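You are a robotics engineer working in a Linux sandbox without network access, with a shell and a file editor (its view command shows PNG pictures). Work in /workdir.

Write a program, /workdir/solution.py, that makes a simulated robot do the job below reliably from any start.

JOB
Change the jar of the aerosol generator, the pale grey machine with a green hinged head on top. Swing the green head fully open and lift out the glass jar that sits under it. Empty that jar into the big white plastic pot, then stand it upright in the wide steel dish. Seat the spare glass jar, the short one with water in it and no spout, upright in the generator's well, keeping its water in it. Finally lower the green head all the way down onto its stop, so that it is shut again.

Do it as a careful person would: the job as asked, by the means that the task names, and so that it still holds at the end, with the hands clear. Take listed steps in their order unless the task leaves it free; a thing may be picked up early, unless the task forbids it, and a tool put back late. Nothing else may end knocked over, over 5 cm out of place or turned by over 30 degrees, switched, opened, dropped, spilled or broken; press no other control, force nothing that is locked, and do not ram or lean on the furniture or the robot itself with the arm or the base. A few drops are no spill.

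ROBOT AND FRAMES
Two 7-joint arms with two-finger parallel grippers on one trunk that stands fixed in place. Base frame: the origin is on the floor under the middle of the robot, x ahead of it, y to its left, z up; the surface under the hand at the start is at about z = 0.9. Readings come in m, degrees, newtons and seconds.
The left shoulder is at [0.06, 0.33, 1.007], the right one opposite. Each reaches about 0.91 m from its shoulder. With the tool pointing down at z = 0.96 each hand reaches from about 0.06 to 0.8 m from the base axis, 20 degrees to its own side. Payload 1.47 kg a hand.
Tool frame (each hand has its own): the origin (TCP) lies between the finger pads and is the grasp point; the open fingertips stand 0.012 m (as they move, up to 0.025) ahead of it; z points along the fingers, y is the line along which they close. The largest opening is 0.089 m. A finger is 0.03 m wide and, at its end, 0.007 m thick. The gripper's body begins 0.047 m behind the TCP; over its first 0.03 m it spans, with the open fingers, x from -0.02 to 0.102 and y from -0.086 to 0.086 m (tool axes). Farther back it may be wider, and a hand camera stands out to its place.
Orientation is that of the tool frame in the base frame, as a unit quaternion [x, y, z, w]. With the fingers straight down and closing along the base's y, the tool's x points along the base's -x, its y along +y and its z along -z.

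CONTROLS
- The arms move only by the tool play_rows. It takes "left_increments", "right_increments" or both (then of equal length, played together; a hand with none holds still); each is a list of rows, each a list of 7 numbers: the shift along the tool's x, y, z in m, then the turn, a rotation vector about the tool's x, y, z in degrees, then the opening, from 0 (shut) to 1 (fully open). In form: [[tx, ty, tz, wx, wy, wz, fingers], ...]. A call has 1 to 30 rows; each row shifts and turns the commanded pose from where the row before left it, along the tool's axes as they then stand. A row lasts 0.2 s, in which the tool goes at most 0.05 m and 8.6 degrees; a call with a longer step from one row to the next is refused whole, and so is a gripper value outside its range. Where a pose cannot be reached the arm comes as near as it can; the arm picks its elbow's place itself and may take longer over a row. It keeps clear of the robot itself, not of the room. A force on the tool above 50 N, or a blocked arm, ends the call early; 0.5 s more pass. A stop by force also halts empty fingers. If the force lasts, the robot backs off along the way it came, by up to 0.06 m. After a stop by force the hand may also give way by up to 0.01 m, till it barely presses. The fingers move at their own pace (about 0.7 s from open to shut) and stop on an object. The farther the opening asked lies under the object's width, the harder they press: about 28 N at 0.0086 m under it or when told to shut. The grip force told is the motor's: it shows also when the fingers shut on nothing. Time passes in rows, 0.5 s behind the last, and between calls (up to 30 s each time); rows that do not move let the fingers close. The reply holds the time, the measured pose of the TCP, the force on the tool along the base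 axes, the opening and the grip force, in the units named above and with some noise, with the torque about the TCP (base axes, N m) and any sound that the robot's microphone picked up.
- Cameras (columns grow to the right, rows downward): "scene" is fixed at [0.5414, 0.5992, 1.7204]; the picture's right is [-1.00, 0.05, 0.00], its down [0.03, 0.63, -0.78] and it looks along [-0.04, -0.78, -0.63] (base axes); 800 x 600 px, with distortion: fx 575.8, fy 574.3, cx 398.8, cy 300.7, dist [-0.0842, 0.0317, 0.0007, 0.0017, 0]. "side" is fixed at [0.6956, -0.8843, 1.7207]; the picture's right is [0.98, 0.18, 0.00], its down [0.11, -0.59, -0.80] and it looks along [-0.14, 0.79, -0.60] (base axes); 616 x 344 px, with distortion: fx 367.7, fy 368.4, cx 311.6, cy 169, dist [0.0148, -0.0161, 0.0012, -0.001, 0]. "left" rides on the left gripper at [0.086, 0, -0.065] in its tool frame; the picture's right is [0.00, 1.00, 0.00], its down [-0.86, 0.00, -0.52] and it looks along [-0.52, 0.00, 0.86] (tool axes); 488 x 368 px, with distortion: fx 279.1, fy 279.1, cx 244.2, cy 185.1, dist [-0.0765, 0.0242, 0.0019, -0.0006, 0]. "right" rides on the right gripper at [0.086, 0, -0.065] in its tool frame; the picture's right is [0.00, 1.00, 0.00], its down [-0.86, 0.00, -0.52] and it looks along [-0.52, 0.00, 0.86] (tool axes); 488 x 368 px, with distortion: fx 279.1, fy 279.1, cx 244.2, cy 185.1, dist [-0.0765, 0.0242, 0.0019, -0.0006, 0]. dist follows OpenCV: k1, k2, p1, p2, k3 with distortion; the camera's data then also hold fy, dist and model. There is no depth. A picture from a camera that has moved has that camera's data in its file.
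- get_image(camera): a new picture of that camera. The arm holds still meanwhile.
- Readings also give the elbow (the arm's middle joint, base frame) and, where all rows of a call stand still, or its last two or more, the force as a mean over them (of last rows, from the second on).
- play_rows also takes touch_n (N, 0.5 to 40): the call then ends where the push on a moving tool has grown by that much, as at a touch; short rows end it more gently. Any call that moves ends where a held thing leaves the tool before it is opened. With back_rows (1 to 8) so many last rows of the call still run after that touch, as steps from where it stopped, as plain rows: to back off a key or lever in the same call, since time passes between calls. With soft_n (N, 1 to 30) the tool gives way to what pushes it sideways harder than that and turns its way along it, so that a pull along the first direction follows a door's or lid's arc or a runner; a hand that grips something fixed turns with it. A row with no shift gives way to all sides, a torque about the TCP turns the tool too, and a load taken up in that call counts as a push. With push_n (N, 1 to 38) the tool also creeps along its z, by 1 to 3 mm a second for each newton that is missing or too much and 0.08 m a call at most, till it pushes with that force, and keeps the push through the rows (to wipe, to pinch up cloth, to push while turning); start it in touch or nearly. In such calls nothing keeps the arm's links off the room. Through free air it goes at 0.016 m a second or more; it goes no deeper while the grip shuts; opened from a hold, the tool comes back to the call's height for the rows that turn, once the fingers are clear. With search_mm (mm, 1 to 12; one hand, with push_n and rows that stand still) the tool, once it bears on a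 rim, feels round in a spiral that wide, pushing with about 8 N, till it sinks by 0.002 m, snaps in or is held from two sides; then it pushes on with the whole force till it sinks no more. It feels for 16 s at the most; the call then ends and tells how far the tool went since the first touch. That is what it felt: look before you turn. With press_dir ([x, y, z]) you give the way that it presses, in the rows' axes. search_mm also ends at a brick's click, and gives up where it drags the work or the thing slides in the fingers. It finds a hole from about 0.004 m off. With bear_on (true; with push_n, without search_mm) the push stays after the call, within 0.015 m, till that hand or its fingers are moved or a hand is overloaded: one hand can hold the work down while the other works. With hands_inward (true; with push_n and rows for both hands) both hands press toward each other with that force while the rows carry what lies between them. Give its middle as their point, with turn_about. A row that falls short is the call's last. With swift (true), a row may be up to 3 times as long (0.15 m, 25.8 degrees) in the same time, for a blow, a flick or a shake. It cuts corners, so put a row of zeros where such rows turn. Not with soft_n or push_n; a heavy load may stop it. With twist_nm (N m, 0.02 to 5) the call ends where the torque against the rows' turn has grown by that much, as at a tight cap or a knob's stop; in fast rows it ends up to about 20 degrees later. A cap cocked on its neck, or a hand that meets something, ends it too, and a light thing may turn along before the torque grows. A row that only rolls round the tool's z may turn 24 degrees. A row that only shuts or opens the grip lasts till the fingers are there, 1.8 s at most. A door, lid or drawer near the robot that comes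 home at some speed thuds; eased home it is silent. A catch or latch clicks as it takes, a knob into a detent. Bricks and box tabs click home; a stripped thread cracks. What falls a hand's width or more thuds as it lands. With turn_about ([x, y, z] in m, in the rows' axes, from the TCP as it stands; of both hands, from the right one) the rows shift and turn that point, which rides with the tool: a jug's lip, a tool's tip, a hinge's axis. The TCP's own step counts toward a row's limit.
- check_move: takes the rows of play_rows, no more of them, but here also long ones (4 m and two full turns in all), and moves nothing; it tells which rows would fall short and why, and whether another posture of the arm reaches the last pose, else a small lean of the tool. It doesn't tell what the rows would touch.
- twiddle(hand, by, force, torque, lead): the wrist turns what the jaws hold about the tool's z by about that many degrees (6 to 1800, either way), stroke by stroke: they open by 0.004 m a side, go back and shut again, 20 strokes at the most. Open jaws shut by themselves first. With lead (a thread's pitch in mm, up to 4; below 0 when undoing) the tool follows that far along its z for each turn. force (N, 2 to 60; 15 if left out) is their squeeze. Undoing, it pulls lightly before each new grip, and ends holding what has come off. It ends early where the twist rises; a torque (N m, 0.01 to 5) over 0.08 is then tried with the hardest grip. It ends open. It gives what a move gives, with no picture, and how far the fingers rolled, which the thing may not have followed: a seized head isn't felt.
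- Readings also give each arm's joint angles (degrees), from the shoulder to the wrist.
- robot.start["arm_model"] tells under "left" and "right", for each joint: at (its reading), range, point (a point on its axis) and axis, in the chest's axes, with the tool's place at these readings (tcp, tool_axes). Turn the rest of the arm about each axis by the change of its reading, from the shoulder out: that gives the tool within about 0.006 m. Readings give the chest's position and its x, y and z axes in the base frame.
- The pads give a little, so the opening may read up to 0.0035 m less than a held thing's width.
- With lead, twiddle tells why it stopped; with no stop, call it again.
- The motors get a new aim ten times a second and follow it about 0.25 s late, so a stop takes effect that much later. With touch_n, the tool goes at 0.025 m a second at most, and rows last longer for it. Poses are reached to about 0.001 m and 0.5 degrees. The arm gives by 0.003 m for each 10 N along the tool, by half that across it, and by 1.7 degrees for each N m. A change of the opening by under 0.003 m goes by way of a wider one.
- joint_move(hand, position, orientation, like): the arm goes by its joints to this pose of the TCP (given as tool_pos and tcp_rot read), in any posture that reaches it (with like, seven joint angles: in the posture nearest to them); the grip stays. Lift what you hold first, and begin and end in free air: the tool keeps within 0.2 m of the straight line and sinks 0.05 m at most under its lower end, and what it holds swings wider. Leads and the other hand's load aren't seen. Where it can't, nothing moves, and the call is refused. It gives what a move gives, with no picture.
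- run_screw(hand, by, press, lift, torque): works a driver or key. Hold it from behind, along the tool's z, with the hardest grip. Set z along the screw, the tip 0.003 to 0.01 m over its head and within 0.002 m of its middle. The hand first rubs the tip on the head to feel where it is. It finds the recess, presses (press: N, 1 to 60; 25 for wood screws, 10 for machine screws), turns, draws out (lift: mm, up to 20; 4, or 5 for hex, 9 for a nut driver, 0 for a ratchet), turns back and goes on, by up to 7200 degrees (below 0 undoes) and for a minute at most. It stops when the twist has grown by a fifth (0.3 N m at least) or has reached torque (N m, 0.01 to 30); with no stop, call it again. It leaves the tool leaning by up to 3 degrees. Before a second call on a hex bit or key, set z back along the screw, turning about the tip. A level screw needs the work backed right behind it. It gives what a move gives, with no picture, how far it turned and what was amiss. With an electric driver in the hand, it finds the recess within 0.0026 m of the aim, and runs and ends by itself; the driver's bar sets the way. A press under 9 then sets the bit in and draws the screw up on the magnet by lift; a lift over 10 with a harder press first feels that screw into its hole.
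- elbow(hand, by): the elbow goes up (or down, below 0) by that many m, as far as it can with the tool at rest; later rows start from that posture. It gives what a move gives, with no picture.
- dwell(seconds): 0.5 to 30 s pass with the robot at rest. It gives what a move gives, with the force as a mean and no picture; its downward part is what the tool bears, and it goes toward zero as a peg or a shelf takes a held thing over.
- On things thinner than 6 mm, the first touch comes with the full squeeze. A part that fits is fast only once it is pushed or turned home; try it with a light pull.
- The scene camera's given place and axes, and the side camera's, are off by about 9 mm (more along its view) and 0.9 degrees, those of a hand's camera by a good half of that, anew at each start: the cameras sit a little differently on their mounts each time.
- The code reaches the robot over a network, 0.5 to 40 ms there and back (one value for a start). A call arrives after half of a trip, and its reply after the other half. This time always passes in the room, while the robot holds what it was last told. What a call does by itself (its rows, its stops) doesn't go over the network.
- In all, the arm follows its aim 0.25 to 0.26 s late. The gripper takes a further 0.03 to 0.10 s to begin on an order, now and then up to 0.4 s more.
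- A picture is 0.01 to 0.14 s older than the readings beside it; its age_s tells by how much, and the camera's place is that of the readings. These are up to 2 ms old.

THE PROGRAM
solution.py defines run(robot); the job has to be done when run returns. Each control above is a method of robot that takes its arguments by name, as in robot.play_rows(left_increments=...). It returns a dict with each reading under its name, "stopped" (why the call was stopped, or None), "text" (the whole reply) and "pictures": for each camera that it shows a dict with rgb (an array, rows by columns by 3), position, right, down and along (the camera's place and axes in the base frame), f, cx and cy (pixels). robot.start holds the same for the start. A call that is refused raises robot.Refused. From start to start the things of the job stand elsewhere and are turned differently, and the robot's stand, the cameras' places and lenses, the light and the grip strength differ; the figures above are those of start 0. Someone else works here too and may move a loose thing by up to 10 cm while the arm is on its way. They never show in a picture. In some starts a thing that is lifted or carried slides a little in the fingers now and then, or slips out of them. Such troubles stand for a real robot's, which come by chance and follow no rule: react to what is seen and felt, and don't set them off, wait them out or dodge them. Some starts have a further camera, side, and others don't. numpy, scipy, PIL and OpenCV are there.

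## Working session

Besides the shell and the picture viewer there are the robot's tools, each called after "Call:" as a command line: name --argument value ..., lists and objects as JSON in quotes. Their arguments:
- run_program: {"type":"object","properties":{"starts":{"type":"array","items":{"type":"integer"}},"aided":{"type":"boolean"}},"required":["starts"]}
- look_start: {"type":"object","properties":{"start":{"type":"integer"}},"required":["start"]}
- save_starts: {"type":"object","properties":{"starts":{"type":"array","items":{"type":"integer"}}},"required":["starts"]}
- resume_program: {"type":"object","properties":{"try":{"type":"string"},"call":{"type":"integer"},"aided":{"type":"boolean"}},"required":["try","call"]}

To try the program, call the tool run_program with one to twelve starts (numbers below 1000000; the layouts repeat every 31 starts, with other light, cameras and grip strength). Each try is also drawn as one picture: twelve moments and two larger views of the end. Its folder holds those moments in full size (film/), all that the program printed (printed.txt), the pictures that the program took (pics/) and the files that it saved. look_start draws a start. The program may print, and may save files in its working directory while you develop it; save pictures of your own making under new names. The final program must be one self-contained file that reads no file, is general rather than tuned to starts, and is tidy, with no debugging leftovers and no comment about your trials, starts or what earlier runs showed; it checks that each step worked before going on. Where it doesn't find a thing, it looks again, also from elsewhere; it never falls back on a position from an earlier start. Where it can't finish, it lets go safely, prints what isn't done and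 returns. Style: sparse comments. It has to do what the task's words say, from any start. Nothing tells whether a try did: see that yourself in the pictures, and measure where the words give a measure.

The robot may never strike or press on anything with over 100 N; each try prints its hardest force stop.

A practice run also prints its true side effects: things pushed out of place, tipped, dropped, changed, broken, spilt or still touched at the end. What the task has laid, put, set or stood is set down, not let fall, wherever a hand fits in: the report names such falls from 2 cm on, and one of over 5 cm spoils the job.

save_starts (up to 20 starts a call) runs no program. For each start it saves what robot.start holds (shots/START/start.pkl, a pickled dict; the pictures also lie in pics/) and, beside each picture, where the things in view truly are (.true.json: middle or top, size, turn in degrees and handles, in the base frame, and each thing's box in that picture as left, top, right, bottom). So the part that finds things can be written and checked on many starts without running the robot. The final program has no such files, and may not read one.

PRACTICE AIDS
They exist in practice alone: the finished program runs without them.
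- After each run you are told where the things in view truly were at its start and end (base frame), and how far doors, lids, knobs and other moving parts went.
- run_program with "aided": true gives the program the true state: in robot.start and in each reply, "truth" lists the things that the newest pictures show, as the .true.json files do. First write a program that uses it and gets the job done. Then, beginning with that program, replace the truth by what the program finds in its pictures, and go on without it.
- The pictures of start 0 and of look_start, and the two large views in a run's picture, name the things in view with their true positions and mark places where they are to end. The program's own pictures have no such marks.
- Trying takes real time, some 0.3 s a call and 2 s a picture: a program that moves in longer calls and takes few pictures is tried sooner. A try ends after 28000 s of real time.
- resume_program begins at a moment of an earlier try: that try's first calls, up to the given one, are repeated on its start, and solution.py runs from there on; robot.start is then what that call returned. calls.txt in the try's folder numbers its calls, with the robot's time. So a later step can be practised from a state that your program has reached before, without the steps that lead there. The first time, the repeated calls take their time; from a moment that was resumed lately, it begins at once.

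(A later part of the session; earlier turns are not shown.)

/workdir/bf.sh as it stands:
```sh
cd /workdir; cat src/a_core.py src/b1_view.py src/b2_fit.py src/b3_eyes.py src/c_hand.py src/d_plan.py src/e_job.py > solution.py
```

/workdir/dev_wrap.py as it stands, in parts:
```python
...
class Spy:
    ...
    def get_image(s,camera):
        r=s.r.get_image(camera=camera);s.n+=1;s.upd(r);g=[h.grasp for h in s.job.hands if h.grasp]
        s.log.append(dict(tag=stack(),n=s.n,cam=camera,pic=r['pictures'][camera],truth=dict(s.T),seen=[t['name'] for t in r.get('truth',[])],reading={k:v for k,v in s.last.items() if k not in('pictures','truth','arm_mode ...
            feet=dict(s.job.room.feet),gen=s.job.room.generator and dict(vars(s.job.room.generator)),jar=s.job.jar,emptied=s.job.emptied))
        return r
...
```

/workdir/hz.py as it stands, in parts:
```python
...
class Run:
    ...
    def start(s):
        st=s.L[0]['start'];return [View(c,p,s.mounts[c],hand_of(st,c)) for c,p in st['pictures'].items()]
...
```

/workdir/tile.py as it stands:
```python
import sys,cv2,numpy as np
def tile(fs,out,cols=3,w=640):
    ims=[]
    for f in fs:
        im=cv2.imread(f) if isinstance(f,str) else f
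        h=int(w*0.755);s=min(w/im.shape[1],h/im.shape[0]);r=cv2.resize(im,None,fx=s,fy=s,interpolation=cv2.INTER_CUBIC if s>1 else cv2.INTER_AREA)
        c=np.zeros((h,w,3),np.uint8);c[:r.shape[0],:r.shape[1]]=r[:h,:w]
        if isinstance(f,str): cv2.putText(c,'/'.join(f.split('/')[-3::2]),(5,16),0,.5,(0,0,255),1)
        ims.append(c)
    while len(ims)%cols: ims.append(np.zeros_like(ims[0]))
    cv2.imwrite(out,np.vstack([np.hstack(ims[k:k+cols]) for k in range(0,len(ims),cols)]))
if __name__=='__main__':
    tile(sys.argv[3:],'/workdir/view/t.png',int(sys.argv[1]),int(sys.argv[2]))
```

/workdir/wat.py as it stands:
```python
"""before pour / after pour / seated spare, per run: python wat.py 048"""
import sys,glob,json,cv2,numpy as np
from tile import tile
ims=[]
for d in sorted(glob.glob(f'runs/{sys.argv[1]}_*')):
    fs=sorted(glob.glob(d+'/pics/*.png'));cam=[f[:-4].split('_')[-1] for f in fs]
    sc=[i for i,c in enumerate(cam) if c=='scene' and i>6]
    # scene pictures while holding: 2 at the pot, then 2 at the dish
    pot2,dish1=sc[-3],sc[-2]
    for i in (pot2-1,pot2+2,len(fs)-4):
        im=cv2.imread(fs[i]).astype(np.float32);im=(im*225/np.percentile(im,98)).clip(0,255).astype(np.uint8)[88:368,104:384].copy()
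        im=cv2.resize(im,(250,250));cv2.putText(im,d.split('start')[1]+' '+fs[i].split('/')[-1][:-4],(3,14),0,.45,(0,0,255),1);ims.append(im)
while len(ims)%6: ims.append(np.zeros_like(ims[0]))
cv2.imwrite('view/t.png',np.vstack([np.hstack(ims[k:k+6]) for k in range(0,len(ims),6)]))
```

View /workdir/view/t.png

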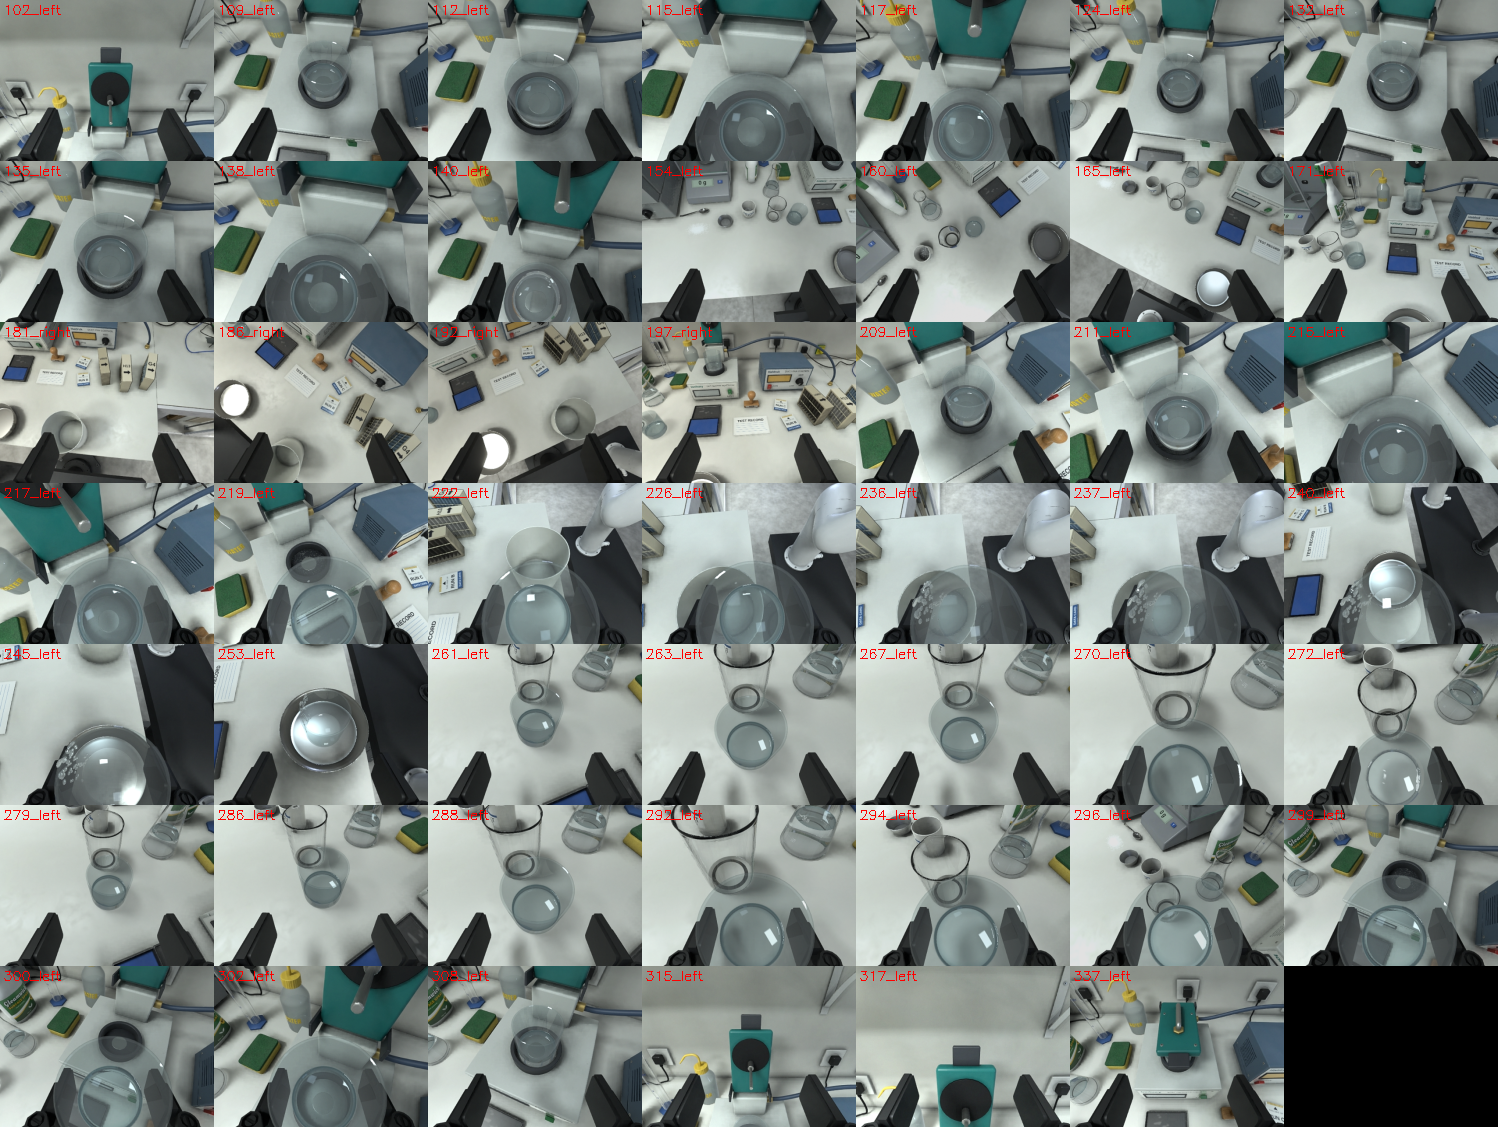

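```bash
cd /workdir && awk '{printf "%s %s %s | ", $1,$2,substr($4,1,5)} NR%10==0{print ""}' runs/049_start1035/calls.txt | sed -n '9,14p;22,27p'; python wat.py 049
```

```text
81 158.4 play_ | 82 160.1 play_ | 83 160.1 get_i | 84 168.0 play_ | 85 168.8 elbow | 86 170.6 play_ | 87 171.4 elbow | 88 175.9 play_ | 89 179.5 get_i | 90 180.5 play_ | 
91 180.6 get_i | 92 183.2 play_ | 93 184.5 play_ | 94 184.5 get_i | 95 186.6 play_ | 96 186.6 get_i | 97 187.7 play_ | 98 191.1 play_ | 99 192.1 dwell | 100 193.6 play_ | 
101 195.6 play_ | 102 195.6 get_i | 103 197.4 play_ | 104 204.2 play_ | 105 205.5 elbow | 106 206.4 play_ | 107 207.2 elbow | 108 211.7 play_ | 109 215.2 get_i | 110 216.2 play_ | 
111 216.2 get_i | 112 218.8 play_ | 113 220.2 play_ | 114 220.2 get_i | 115 223.1 play_ | 116 223.1 get_i | 117 224.5 play_ | 118 226.8 play_ | 119 230.4 play_ | 120 231.2 elbow | 
121 234.1 play_ | 122 234.9 elbow | 123 235.0 get_i | 124 235.0 get_i | 125 238.4 play_ | 126 239.6 elbow | 127 241.6 play_ | 128 242.6 elbow | 129 242.6 get_i | 130 244.9 play_ | 
131 245.7 elbow | 132 247.9 play_ | 133 248.7 elbow | 134 248.7 get_i | 135 253.1 play_ | 136 254.9 elbow | 137 257.1 play_ | 138 257.9 elbow | 139 257.9 get_i | 140 260.2 play_ | 
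211 395.8 play_ | 212 395.8 get_i | 213 396.2 get_i | 214 396.2 get_i | 215 397.2 play_ | 216 400.2 play_ | 217 401.2 dwell | 218 402.8 play_ | 219 404.7 play_ | 220 404.7 get_i | 
221 406.5 play_ | 222 414.1 play_ | 223 415.8 elbow | 224 418.5 play_ | 225 419.3 elbow | 226 423.9 play_ | 227 424.7 get_i | 228 425.7 play_ | 229 425.7 get_i | 230 428.8 play_ | 
231 429.8 dwell | 232 431.6 play_ | 233 431.6 get_i | 234 434.6 play_ | 235 436.1 play_ | 236 436.1 get_i | 237 438.2 play_ | 238 438.2 get_i | 239 439.5 play_ | 240 442.4 play_ | 
241 443.4 dwell | 242 444.8 play_ | 243 446.7 play_ | 244 446.7 get_i | 245 448.5 play_ | 246 453.9 play_ | 247 454.8 elbow | 248 456.5 play_ | 249 457.5 elbow | 250 462.0 play_ | 
251 462.9 get_i | 252 463.9 play_ | 253 463.9 get_i | 254 466.4 play_ | 255 468.3 play_ | 256 468.4 get_i | 257 470.4 play_ | 258 470.5 get_i | 259 473.8 play_ | 260 473.8 get_i | 
261 477.9 play_ | 262 479.1 elbow | 263 479.2 get_i | 264 479.6 get_i | 265 481.7 play_ | 266 481.8 get_i | 267 483.1 play_ | 268 486.5 play_ | 269 487.5 dwell | 270 488.9 play_ | 
```

View /workdir/view/t.png

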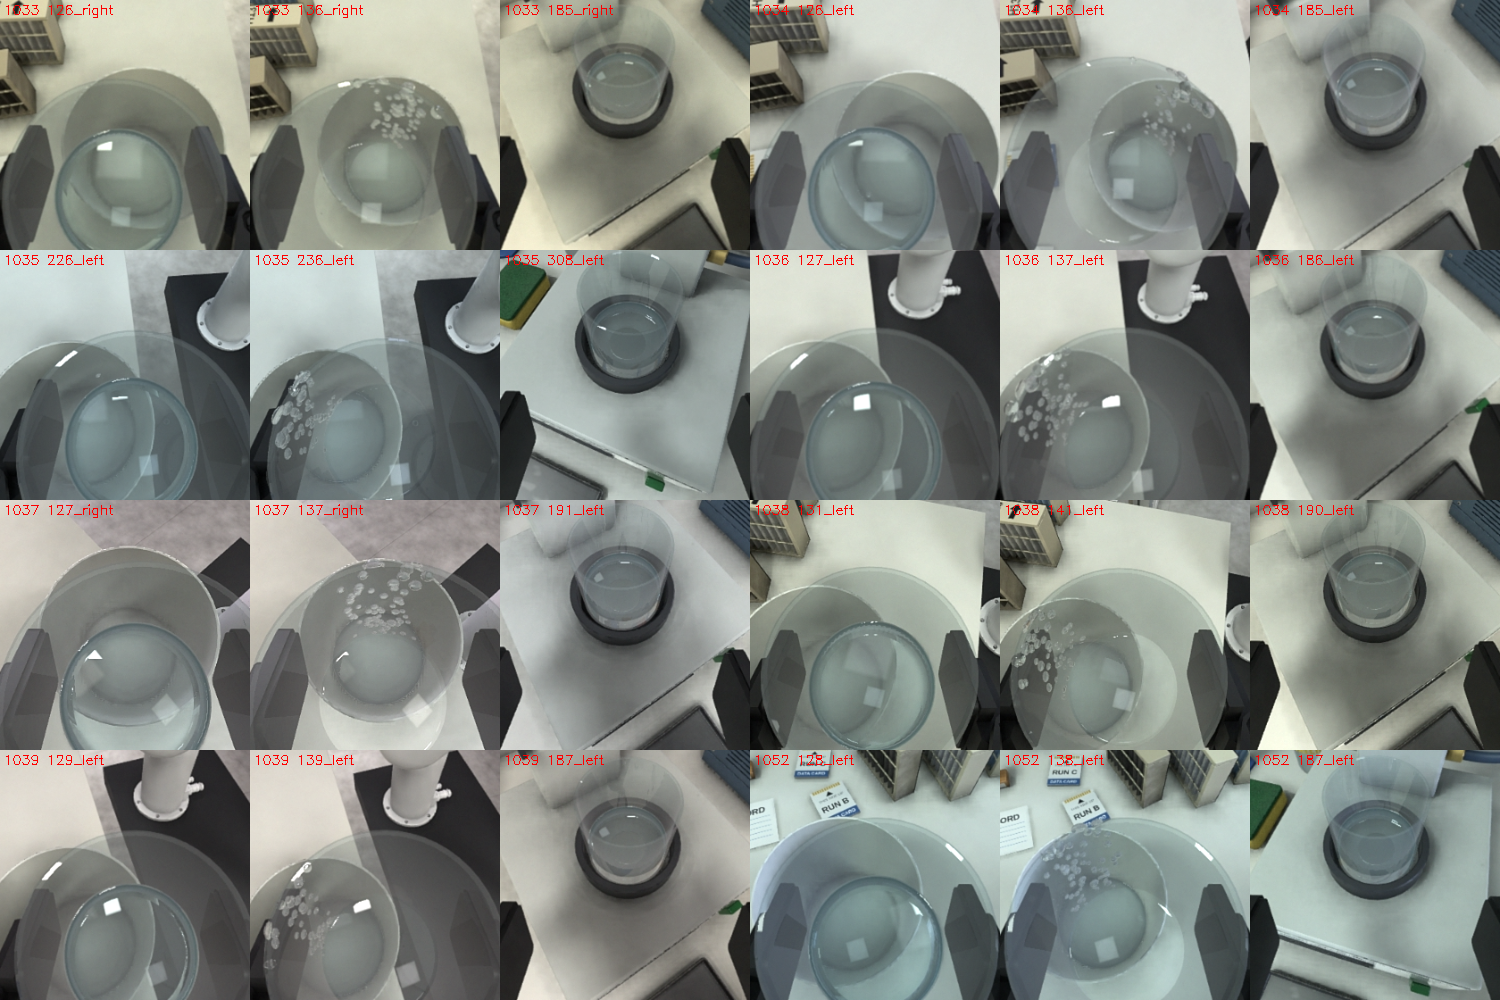

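```bash
cd /workdir; cat > e8.py <<'E'
def run(robot):
    print([l for l in robot.start.get('text').split('\n') if not l.startswith(('right','chest'))])
    for k in range(2):
        r=robot.dwell(seconds=0.5);print(r['left_tool_pos'],r['left_ft_force'],r['left_wrist_torque'])
    r=robot.get_image(camera='left');robot.get_image(camera='scene');robot.get_image(camera='side')
    print([(t['name'],t.get('centre'),t.get('size')) for t in r['truth']])
E
cp e8.py solution.py
```

```text
(no output)
```

Call:
resume_program --try "049_start1035" --call 230 --aided true

```text
start 1035: the program ran to its end; ended at 431 s after 5 calls; force stops 0; side effects: jar is still touched; picture: runs/050_start1035/film.png
truly, at the start (base frame, m): generator head middle [0.824, 0.16, 1.091], turned to -0.0 degrees (shut 0.0, open 100.0); generator jar middle [0.805, 0.16, 1.039], turned -90.0 degrees; waste water pot middle [0.338, -0.129, 0.965], turned 99.0 degrees; steel parts dish middle [0.348, 0.171, 0.921], turned 157.0 degrees; spare jar middle [0.576, 0.358, 0.939], turned 94.0 degrees; well of the generator top [0.805, 0.16, 1.0], turned -90.0 degrees; absolute filter middle [0.595, -0.31, 0.95], turned -86.0 degrees; coarse filter middle [0.615, -0.405, 0.95], turned -99.0 degrees; clogged filter middle [0.62, -0.22, 0.95], turned -77.0 degrees
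truly, at the end (base frame, m): generator head middle [0.907, 0.16, 1.159], turned to 100.0 degrees (shut 0.0, open 100.0); generator jar middle [0.349, 0.17, 0.953], turned -173.0 degrees; waste water pot middle [0.338, -0.129, 0.965], turned 99.0 degrees; steel parts dish middle [0.348, 0.171, 0.921], turned 157.0 degrees; spare jar middle [0.576, 0.358, 0.939], turned 94.0 degrees; well of the generator top [0.805, 0.16, 1.0], turned -90.0 degrees; beaker middle [0.6, 0.45, 0.947], turned -90.0 degrees; ink pad middle [0.615, 0.19, 0.908], turned -90.0 degrees; flask of salt water middle [0.74, 0.44, 0.972], turned -90.0 degrees; salt pot middle [0.62, 0.56, 0.93], turned -90.0 degrees; sponge middle [0.86, 0.36, 0.916]; generator switch middle [0.714, 0.096, 0.951], turned to -12.0 degrees (shut -12.0, open 12.0); weighing dish middle [0.58, 0.665, 0.912], turned -90.0 degrees; aerosol generator middle [0.825, 0.16, 0.988], turned -90.0 degrees; cleaner spray middle [0.85, 0.53, 1.035], turned 0.0 degrees; test record card middle [0.58, 0.02, 0.901], turned -90.0 degrees
truly, parts that move: generator head turns from 0 (shut) to 100 (open) degrees: -0 at the start, -0 to 100 on the way, 100 at the end; cleaner spray trigger turns from 0 (shut) to 20 (open) degrees: -0 at the start, -0 to -0 on the way, -0 at the end; generator switch turns from -12 (shut) to 12 (open) degrees: -12 at the start, -12 to -12 on the way, -12 at the end; fan speed dial turns from -120 (shut) to 120 (open) degrees: -120 at the start, -120 to -120 on the way, -120 at the end; fan switch turns from -12 (shut) to 12 (open) degrees: -12 at the start, -12 to -12 on the way, -12 at the end; top drawer slides from 0 (shut) to 475 (open) mm: 0 at the start, 0 to 0 on the way, 0 at the end
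['time_s: 428.8', 'left_tool_pos: [0.5776, 0.3561, 0.9438]', 'left_tcp_rot: [0.725, 0.505, 0.384, -0.269]', 'left_ft_force: [-1.1, 0.1, 0.4]', 'left_wrist_torque: [0.01, 0.02, -0.02]', 'left_opening: 0.0888', 'left_grip_force: 0.0', 'left_joint angles: [-38.4, 21.0, 62.0, 119.2, -76.8, 81.3, 129.1]', 'left_elbow: [0.1858, 0.3727, 1.269]', "left joints allow a turn about the tool's z of: [300.0, -40.0]", "stopped in row 2 (left hand): the force on the tool changed by as much as was asked; the commanded pose now lies on the row's line, as far along as the tool got"]
[0.5777, 0.3559, 0.9435] [-0.3, 0.0, 3.0] [-0.05, 0.02, 0.01]
[0.5777, 0.3559, 0.9435] [0.8, -0.9, 2.6] [-0.08, 0.06, 0.05]
[('generator head', [0.907, 0.16, 1.159], None), ('generator jar', [0.349, 0.17, 0.953], [0.068, 0.068, 0.079]), ('waste water pot', [0.338, -0.129, 0.965], [0.124, 0.121, 0.13]), ('steel parts dish', [0.348, 0.171, 0.921], [0.15, 0.146, 0.042]), ('spare jar', [0.576, 0.358, 0.939], [0.068, 0.068, 0.079]), ('well of the generator', None, [0.074, 0.074]), ('beaker', [0.6, 0.45, 0.947], [0.075, 0.071, 0.095]), ('ink pad', [0.615, 0.19, 0.908], [0.11, 0.144, 0.016]), ('flask of salt water', [0.74, 0.44, 0.972], [0.084, 0.084, 0.145]), ('salt pot', [0.62, 0.56, 0.93], [0.058, 0.057, 0.06]), ('sponge', [0.86, 0.36, 0.916], None), ('generator switch', [0.714, 0.096, 0.951], None), ('weighing dish', [0.58, 0.665, 0.912], [0.062, 0.06, 0.023]), ('aerosol generator', [0.825, 0.16, 0.988], [0.2, 0.21, 0.176]), ('cleaner spray', [0.85, 0.53, 1.035], [0.111, 0.058, 0.27]), ('test record card', [0.58, 0.02, 0.901], [0.127, 0.076, 0.002])]
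```

```bash
cd /workdir && sh bf.sh && cmp solution.py runs/049_start1035/solution.py && echo restored; ls runs/050*/pics; python tile.py 2 740 $(ls runs/050*/pics/*left.png | tail -1) $(ls runs/050*/pics/*scene.png | tail -1)
```

```text
restored
269_left.json
269_left.png
270_scene.json
270_scene.png
271_side.json
271_side.png
```

View /workdir/view/t.png

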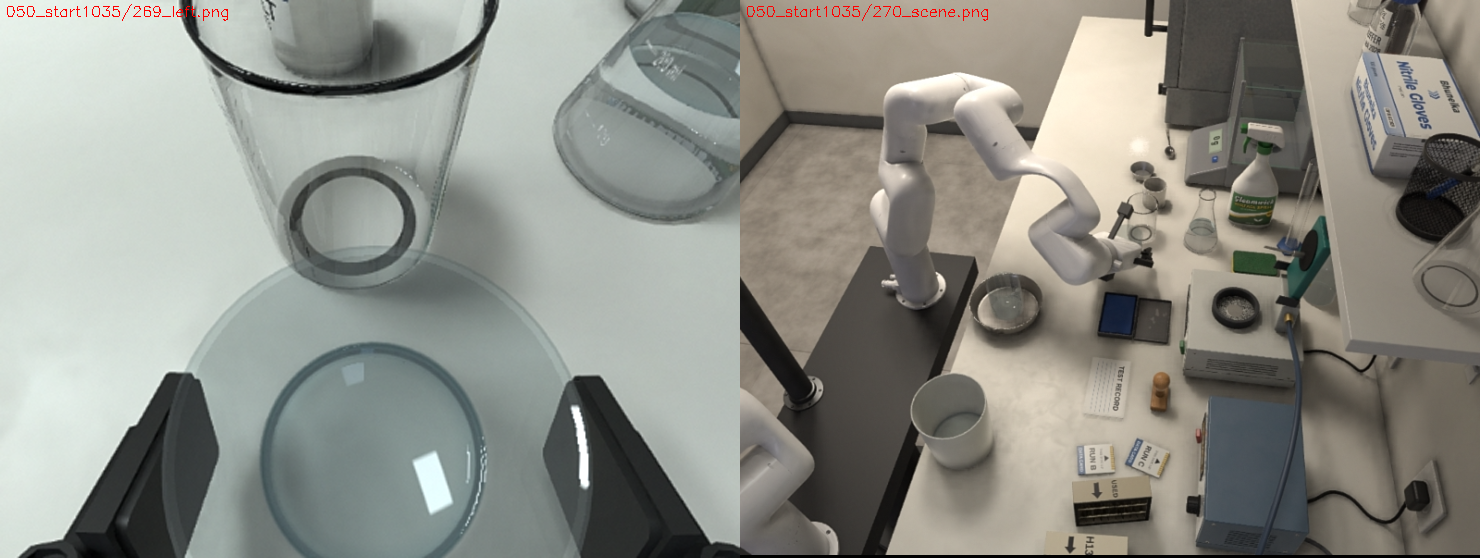

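```bash
cd /workdir; cmp solution.py runs/049_start1035/solution.py && echo final-build
```

```text
final-build
```

Call:
run_program --starts '[1040,1041,1042,1043,1044,1045,1046]'

```text
start 1040: the program ran to its end; ended at 369 s after 190 calls; force stops 0; side effects: none; picture: runs/051_start1040/film.png
truly, at the start (base frame, m): generator head middle [0.724, 0.16, 1.091], turned to -0.0 degrees (shut 0.0, open 100.0); generator jar middle [0.705, 0.16, 1.039], turned -90.0 degrees; waste water pot middle [0.353, -0.146, 0.965], turned -50.0 degrees; steel parts dish middle [0.315, 0.094, 0.921], turned 28.0 degrees; spare jar middle [0.47, 0.334, 0.939], turned 69.0 degrees; well of the generator top [0.705, 0.16, 1.0], turned -90.0 degrees; absolute filter middle [0.495, -0.31, 0.95], turned -86.0 degrees; coarse filter middle [0.515, -0.405, 0.95], turned -99.0 degrees; clogged filter middle [0.52, -0.22, 0.95], turned -77.0 degrees; memory card middle [0.48, -0.13, 0.902], turned -78.0 degrees; fan speed dial middle [0.648, -0.212, 0.962], turned to -120.0 degrees (shut -120.0, open 120.0)
truly, at the end (base frame, m): generator head middle [0.724, 0.16, 1.091], turned to -0.0 degrees (shut 0.0, open 100.0); generator jar middle [0.317, 0.092, 0.953], turned 137.0 degrees; waste water pot middle [0.353, -0.146, 0.965], turned -50.0 degrees; steel parts dish middle [0.315, 0.094, 0.921], turned 28.0 degrees; spare jar middle [0.704, 0.16, 1.039], turned 26.0 degrees; well of the generator top [0.705, 0.16, 1.0], turned -90.0 degrees
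truly, parts that move: generator head turns from 0 (shut) to 100 (open) degrees: -0 at the start, -0 to 100 on the way, -0 at the end; fan speed dial turns from -120 (shut) to 120 (open) degrees: -120 at the start, -120 to -120 on the way, -120 at the end; cleaner spray trigger turns from 0 (shut) to 20 (open) degrees: -0 at the start, -0 to -0 on the way, -0 at the end; generator switch turns from -12 (shut) to 12 (open) degrees: -12 at the start, -12 to -12 on the way, -12 at the end; fan switch turns from -12 (shut) to 12 (open) degrees: -12 at the start, -12 to -12 on the way, -12 at the end

start 1041: the program ran to its end; ended at 358 s after 189 calls; force stops 0; side effects: none; picture: runs/051_start1041/film.png
truly, at the start (base frame, m): generator head middle [0.774, 0.06, 1.091], turned to -0.0 degrees (shut 0.0, open 100.0); generator jar middle [0.755, 0.06, 1.039], turned -90.0 degrees; waste water pot middle [0.385, -0.394, 0.965], turned -13.0 degrees; steel parts dish middle [0.378, -0.132, 0.921], turned 121.0 degrees; spare jar middle [0.302, 0.25, 0.939], turned 23.0 degrees; well of the generator top [0.755, 0.06, 1.0], turned -90.0 degrees; clogged filter middle [0.57, -0.32, 0.95], turned -77.0 degrees; absolute filter middle [0.545, -0.41, 0.95], turned -86.0 degrees; coarse filter middle [0.565, -0.505, 0.95], turned -99.0 degrees; memory card middle [0.53, -0.23, 0.902], turned -78.0 degrees; fan speed dial middle [0.698, -0.312, 0.962], turned to -120.0 degrees (shut -120.0, open 120.0); memory card middle [0.62, -0.215, 0.902], turned -107.0 degrees; aerosol hose middle [0.804, -0.291, 1.062]; test record card middle [0.53, -0.08, 0.901], turned -90.0 degrees; fan switch middle [0.704, -0.178, 0.936], turned to -12.0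 degrees (shut -12.0, open 12.0); rubber stamp middle [0.63, -0.09, 0.939], turned -90.0 degrees
truly, at the end (base frame, m): generator head middle [0.774, 0.06, 1.091], turned to -0.0 degrees (shut 0.0, open 100.0); generator jar middle [0.378, -0.133, 0.953], turned 124.0 degrees; waste water pot middle [0.385, -0.394, 0.965], turned -13.0 degrees; steel parts dish middle [0.378, -0.132, 0.921], turned 121.0 degrees; spare jar middle [0.757, 0.059, 1.039], turned 103.0 degrees; well of the generator top [0.755, 0.06, 1.0], turned -90.0 degrees
truly, parts that move: generator head turns from 0 (shut) to 100 (open) degrees: -0 at the start, -0 to 100 on the way, -0 at the end; fan speed dial turns from -120 (shut) to 120 (open) degrees: -120 at the start, -120 to -120 on the way, -120 at the end; fan switch turns from -12 (shut) to 12 (open) degrees: -12 at the start, -12 to -12 on the way, -12 at the end; cleaner spray trigger turns from 0 (shut) to 20 (open) degrees: -0 at the start, -0 to -0 on the way, -0 at the end; generator switch turns from -12 (shut) to 12 (open) degrees: -12 at the start, -12 to -12 on the way, -12 at the end; lab balance side door slides from 0 (shut) to 108 (open) mm: 0 at the start, 0 to 0 on the way, 0 at the end

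start 1042: the program ran to its end; ended at 368 s after 193 calls; force stops 0; side effects: none; picture: runs/051_start1042/film.png
truly, at the start (base frame, m): generator head middle [0.724, -0.14, 1.091], turned to -0.0 degrees (shut 0.0, open 100.0); generator jar middle [0.705, -0.14, 1.039], turned -90.0 degrees; waste water pot middle [0.286, -0.578, 0.965], turned -106.0 degrees; steel parts dish middle [0.248, -0.005, 0.921], turned -91.0 degrees; spare jar middle [0.304, -0.178, 0.939], turned -142.0 degrees; well of the generator top [0.705, -0.14, 1.0], turned -90.0 degrees; weighing dish middle [0.48, 0.365, 0.912], turned -90.0 degrees; salt pot middle [0.52, 0.26, 0.93], turned -90.0 degrees; beaker middle [0.5, 0.15, 0.947], turned -90.0 degrees; cleaner spray trigger middle [0.713, 0.23, 1.125], turned to -0.0 degrees (shut 0.0, open 20.0); stirring spoon middle [0.54, 0.51, 0.907], turned -83.0 degrees; lab balance tare button middle [0.662, 0.38, 0.961], slid to -0.0 (shut 0.0, open 0.002)
truly, at the end (base frame, m): generator head middle [0.724, -0.14, 1.091], turned to -0.0 degrees (shut 0.0, open 100.0); generator jar middle [0.248, -0.004, 0.953], turned -32.0 degrees; waste water pot middle [0.286, -0.578, 0.965], turned -106.0 degrees; steel parts dish middle [0.248, -0.005, 0.921], turned -91.0 degrees; spare jar middle [0.705, -0.141, 1.039], turned 144.0 degrees; well of the generator top [0.705, -0.14, 1.0], turned -90.0 degrees; lab oven door middle [0.527, 0.831, 1.255], turned to 0.0 degrees (shut 0.0, open 110.0)
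truly, parts that move: generator head turns from 0 (shut) to 100 (open) degrees: -0 at the start, -0 to 100 on the way, -0 at the end; cleaner spray trigger turns from 0 (shut) to 20 (open) degrees: -0 at the start, -0 to -0 on the way, -0 at the end; lab balance tare button slides from 0 (shut) to 2 (open) mm: -0 at the start, -0 to -0 on the way, -0 at the end; lab oven heat dial turns from 0 (shut) to 270 (open) degrees: 0 at the start, 0 to 0 on the way, 0 at the end; lab oven door turns from 0 (shut) to 110 (open) degrees: 0 at the start, 0 to 0 on the way, 0 at the end; lab balance side door slides from 0 (shut) to 108 (open) mm: 0 at the start, 0 to 0 on the way, 0 at the end; generator switch turns from -12 (shut) to 12 (open) degrees: -12 at the start, -12 to -12 on the way, -12 at the end; fan speed dial turns from -120 (shut) to 120 (open) degrees: -120 at the start, -120 to -120 on the way, -120 at the end

start 1043: the program ran to its end; ended at 387 s after 197 calls; force stops 0; side effects: none; picture: runs/051_start1043/film.png
truly, at the start (base frame, m): generator head middle [0.724, -0.14, 1.091], turned to -0.0 degrees (shut 0.0, open 100.0); generator jar middle [0.705, -0.14, 1.039], turned -90.0 degrees; waste water pot middle [0.237, -0.58, 0.965], turned 21.0 degrees; steel parts dish middle [0.271, -0.153, 0.921], turned -109.0 degrees; spare jar middle [0.265, 0.168, 0.939], turned -61.0 degrees; well of the generator top [0.705, -0.14, 1.0], turned -90.0 degrees; cleaner spray trigger middle [0.713, 0.23, 1.125], turned to -0.0 degrees (shut 0.0, open 20.0); salt pot middle [0.52, 0.26, 0.93], turned -90.0 degrees; weighing dish middle [0.48, 0.365, 0.912], turned -90.0 degrees; beaker middle [0.5, 0.15, 0.947], turned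 -90.0 degrees; lab balance tare button middle [0.662, 0.38, 0.961], slid to -0.0 (shut 0.0, open 0.002); lab balance side door middle [0.78, 0.338, 1.092], slid to 0.0 (shut 0.0, open 0.108); stirring spoon middle [0.54, 0.51, 0.907], turned -83.0 degrees; flask of salt water middle [0.64, 0.14, 0.972], turned -90.0 degrees; cleaner spray middle [0.75, 0.23, 1.035], turned 0.0 degrees; balance pan middle [0.782, 0.44, 0.993], turned -90.0 degrees
truly, at the end (base frame, m): generator head middle [0.724, -0.14, 1.091], turned to -0.0 degrees (shut 0.0, open 100.0); generator jar middle [0.271, -0.15, 0.953], turned -128.0 degrees; waste water pot middle [0.237, -0.58, 0.965], turned 21.0 degrees; steel parts dish middle [0.271, -0.153, 0.921], turned -109.0 degrees; spare jar middle [0.706, -0.14, 1.039], turned -135.0 degrees; well of the generator top [0.705, -0.14, 1.0], turned -90.0 degrees; lab oven door middle [0.527, 0.831, 1.255], turned to 0.0 degrees (shut 0.0, open 110.0)
truly, parts that move: generator head turns from 0 (shut) to 100 (open) degrees: -0 at the start, -0 to 100 on the way, -0 at the end; cleaner spray trigger turns from 0 (shut) to 20 (open) degrees: -0 at the start, -0 to -0 on the way, -0 at the end; lab balance tare button slides from 0 (shut) to 2 (open) mm: -0 at the start, -0 to -0 on the way, -0 at the end; lab balance side door slides from 0 (shut) to 108 (open) mm: 0 at the start, 0 to 0 on the way, 0 at the end; lab oven heat dial turns from 0 (shut) to 270 (open) degrees: 0 at the start, 0 to 0 on the way, 0 at the end; lab oven door turns from 0 (shut) to 110 (open) degrees: 0 at the start, 0 to 0 on the way, 0 at the end; generator switch turns from -12 (shut) to 12 (open) degrees: -12 at the start, -12 to -12 on the way,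 -12 at the end; fan speed dial turns from -120 (shut) to 120 (open) degrees: -120 at the start, -120 to -120 on the way, -120 at the end

start 1044: the program ran to its end; ended at 387 s after 194 calls; force stops 0; side effects: none; picture: runs/051_start1044/film.png
truly, at the start (base frame, m): generator head middle [0.724, 0.06, 1.091], turned to -0.0 degrees (shut 0.0, open 100.0); generator jar middle [0.705, 0.06, 1.039], turned -90.0 degrees; waste water pot middle [0.263, -0.147, 0.965], turned 62.0 degrees; steel parts dish middle [0.241, 0.063, 0.921], turned 81.0 degrees; spare jar middle [0.215, 0.263, 0.939], turned 134.0 degrees; well of the generator top [0.705, 0.06, 1.0], turned -90.0 degrees
truly, at the end (base frame, m): generator head middle [0.724, 0.06, 1.091], turned to -0.0 degrees (shut 0.0, open 100.0); generator jar middle [0.241, 0.063, 0.953], turned 70.0 degrees; waste water pot middle [0.263, -0.147, 0.965], turned 62.0 degrees; steel parts dish middle [0.241, 0.063, 0.921], turned 81.0 degrees; spare jar middle [0.706, 0.06, 1.039], turned -125.0 degrees; well of the generator top [0.705, 0.06, 1.0], turned -90.0 degrees
truly, parts that move: generator head turns from 0 (shut) to 100 (open) degrees: -0 at the start, -0 to 100 on the way, -0 at the end; cleaner spray trigger turns from 0 (shut) to 20 (open) degrees: -0 at the start, -0 to -0 on the way, -0 at the end; generator switch turns from -12 (shut) to 12 (open) degrees: -12 at the start, -12 to -12 on the way, -12 at the end; fan speed dial turns from -120 (shut) to 120 (open) degrees: -120 at the start, -120 to -120 on the way, -120 at the end; fan switch turns from -12 (shut) to 12 (open) degrees: -12 at the start, -12 to -12 on the way, -12 at the end

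start 1045: the program ran to its end; ended at 351 s after 189 calls; force stops 0; side effects: none; picture: runs/051_start1045/film.png
truly, at the start (base frame, m): generator head middle [0.724, -0.34, 1.091], turned to -0.0 degrees (shut 0.0, open 100.0); generator jar middle [0.705, -0.34, 1.039], turned -90.0 degrees; waste water pot middle [0.329, -0.556, 0.965], turned -162.0 degrees; steel parts dish middle [0.323, -0.278, 0.921], turned 117.0 degrees; spare jar middle [0.254, -0.056, 0.939], turned 53.0 degrees; well of the generator top [0.705, -0.34, 1.0], turned -90.0 degrees; lab oven heat dial middle [0.509, 0.475, 0.972], turned to 0.0 degrees (shut 0.0, open 270.0); lab oven door middle [0.527, 0.631, 1.255], turned to 0.0 degrees (shut 0.0, open 110.0); stirring spoon middle [0.54, 0.31, 0.907], turned -83.0 degrees; weighing dish middle [0.48, 0.165, 0.912], turned -90.0 degrees
truly, at the end (base frame, m): generator head middle [0.724, -0.34, 1.091], turned to -0.0 degrees (shut 0.0, open 100.0); generator jar middle [0.325, -0.277, 0.953], turned -147.0 degrees; waste water pot middle [0.329, -0.556, 0.965], turned -162.0 degrees; steel parts dish middle [0.323, -0.278, 0.921], turned 117.0 degrees; spare jar middle [0.707, -0.339, 1.039], turned -66.0 degrees; well of the generator top [0.705, -0.34, 1.0], turned -90.0 degrees; lab oven door middle [0.527, 0.631, 1.255], turned to 0.0 degrees (shut 0.0, open 110.0)
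truly, parts that move: generator head turns from 0 (shut) to 100 (open) degrees: -0 at the start, -0 to 100 on the way, -0 at the end; lab oven heat dial turns from 0 (shut) to 270 (open) degrees: 0 at the start, 0 to 0 on the way, 0 at the end; lab oven door turns from 0 (shut) to 110 (open) degrees: 0 at the start, 0 to 0 on the way, 0 at the end; cleaner spray trigger turns from 0 (shut) to 20 (open) degrees: -0 at the start, -0 to -0 on the way, -0 at the end; fan speed dial turns from -120 (shut) to 120 (open) degrees: -120 at the start, -120 to -120 on the way, -120 at the end; fan switch turns from -12 (shut) to 12 (open) degrees: -12 at the start, -12 to -12 on the way, -12 at the end; generator switch turns from -12 (shut) to 12 (open) degrees: -12 at the start, -12 to -12 on the way, -12 at the end

start 1046: the program ran to its end; ended at 447 s after 237 calls; force stops 0; side effects: none; picture: runs/051_start1046/film.png
truly, at the start (base frame, m): generator head middle [0.724, 0.16, 1.091], turned to -0.0 degrees (shut 0.0, open 100.0); generator jar middle [0.705, 0.16, 1.039], turned -90.0 degrees; waste water pot middle [0.245, -0.093, 0.965], turned 31.0 degrees; steel parts dish middle [0.348, 0.076, 0.921], turned 180.0 degrees; spare jar middle [0.203, 0.349, 0.939], turned -155.0 degrees; well of the generator top [0.705, 0.16, 1.0], turned -90.0 degrees; absolute filter middle [0.495, -0.31, 0.95], turned -86.0 degrees; coarse filter middle [0.515, -0.405, 0.95], turned -99.0 degrees; clogged filter middle [0.52, -0.22, 0.95], turned -77.0 degrees; memory card middle [0.48, -0.13, 0.902], turned -78.0 degrees; fan speed dial middle [0.648, -0.212, 0.962], turned to -120.0 degrees (shut -120.0, open 120.0)
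truly, at the end (base frame, m): generator head middle [0.724, 0.16, 1.091], turned to -0.0 degrees (shut 0.0, open 100.0); generator jar middle [0.349, 0.076, 0.953], turned 23.0 degrees; waste water pot middle [0.245, -0.093, 0.965], turned 31.0 degrees; steel parts dish middle [0.348, 0.076, 0.921], turned 180.0 degrees; spare jar middle [0.705, 0.161, 1.039], turned 86.0 degrees; well of the generator top [0.705, 0.16, 1.0], turned -90.0 degrees
truly, parts that move: generator head turns from 0 (shut) to 100 (open) degrees: -0 at the start, -0 to 100 on the way, -0 at the end; fan speed dial turns from -120 (shut) to 120 (open) degrees: -120 at the start, -120 to -120 on the way, -120 at the end; cleaner spray trigger turns from 0 (shut) to 20 (open) degrees: -0 at the start, -0 to -0 on the way, -0 at the end; generator switch turns from -12 (shut) to 12 (open) degrees: -12 at the start, -12 to -12 on the way, -12 at the end; fan switch turns from -12 (shut) to 12 (open) degrees: -12 at the start, -12 to -12 on the way, -12 at the end; top drawer slides from 0 (shut) to 475 (open) mm: 0 at the start, 0 to 0 on the way, 0 at the end; second drawer slides from 0 (shut) to 475 (open) mm: 0 at the start, 0 to 0 on the way, 0 at the end; lab balance side door slides from 0 (shut) to 108 (open) mm: 0 at the start, 0 to 0 on the way, 0 at the end
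```

```bash
cd /workdir; cat runs/051_*/printed.txt; cat > seq.py <<'E'
"""hand pictures of a run from a picture number on: python seq.py RUN FROM TO"""
import sys,glob,cv2,numpy as np
fs=[f for f in sorted(glob.glob(f'/workdir/runs/{sys.argv[1]}/pics/*.png')) if int(sys.argv[2])<=int(f.split('/')[-1][:3])<=int(sys.argv[3]) and ('left' in f or 'right' in f)]
ims=[]
for f in fs:
    im=cv2.imread(f).astype(np.float32);im=(im*225/np.percentile(im,98)).clip(0,255).astype(np.uint8);im=cv2.resize(im,(214,161),interpolation=cv2.INTER_AREA);cv2.putText(im,f.split('/')[-1][:-4],(3,14),0,.45,(0,0,255),1);ims.append(im)
while len(ims)%7: ims.append(np.zeros_like(ims[0]))
cv2.imwrite('/workdir/view/t.png',np.vstack([np.hstack(ims[k:k+7]) for k in range(0,len(ims),7)]))
E
python wat.py 051; cp view/t.png view/w.png; python seq.py 051_start1046 95 999;  ls runs/051_start1046/pics/*.png | xargs -n1 basename | sed 's/.png//' | tr '\n' ' '
```

```text
000_left 000_right 000_scene 000_side 013_scene 014_side 020_left 026_left 033_left 039_left 051_right 057_right 063_right 069_right 086_left 088_left 108_left 120_right 122_right 126_right 128_right 130_right 134_right 135_scene 136_side 138_right 139_scene 140_side 148_right 149_right 152_right 153_scene 154_side 157_right 158_scene 159_side 165_right 174_right 176_right 178_right 182_right 184_right 186_right 187_right 190_right 191_scene 192_side 195_right 196_scene 197_side 203_right 215_left 218_left 221_left 223_left 225_left 229_left 230_left 232_left 238_left 244_left 247_left 267_left 
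```

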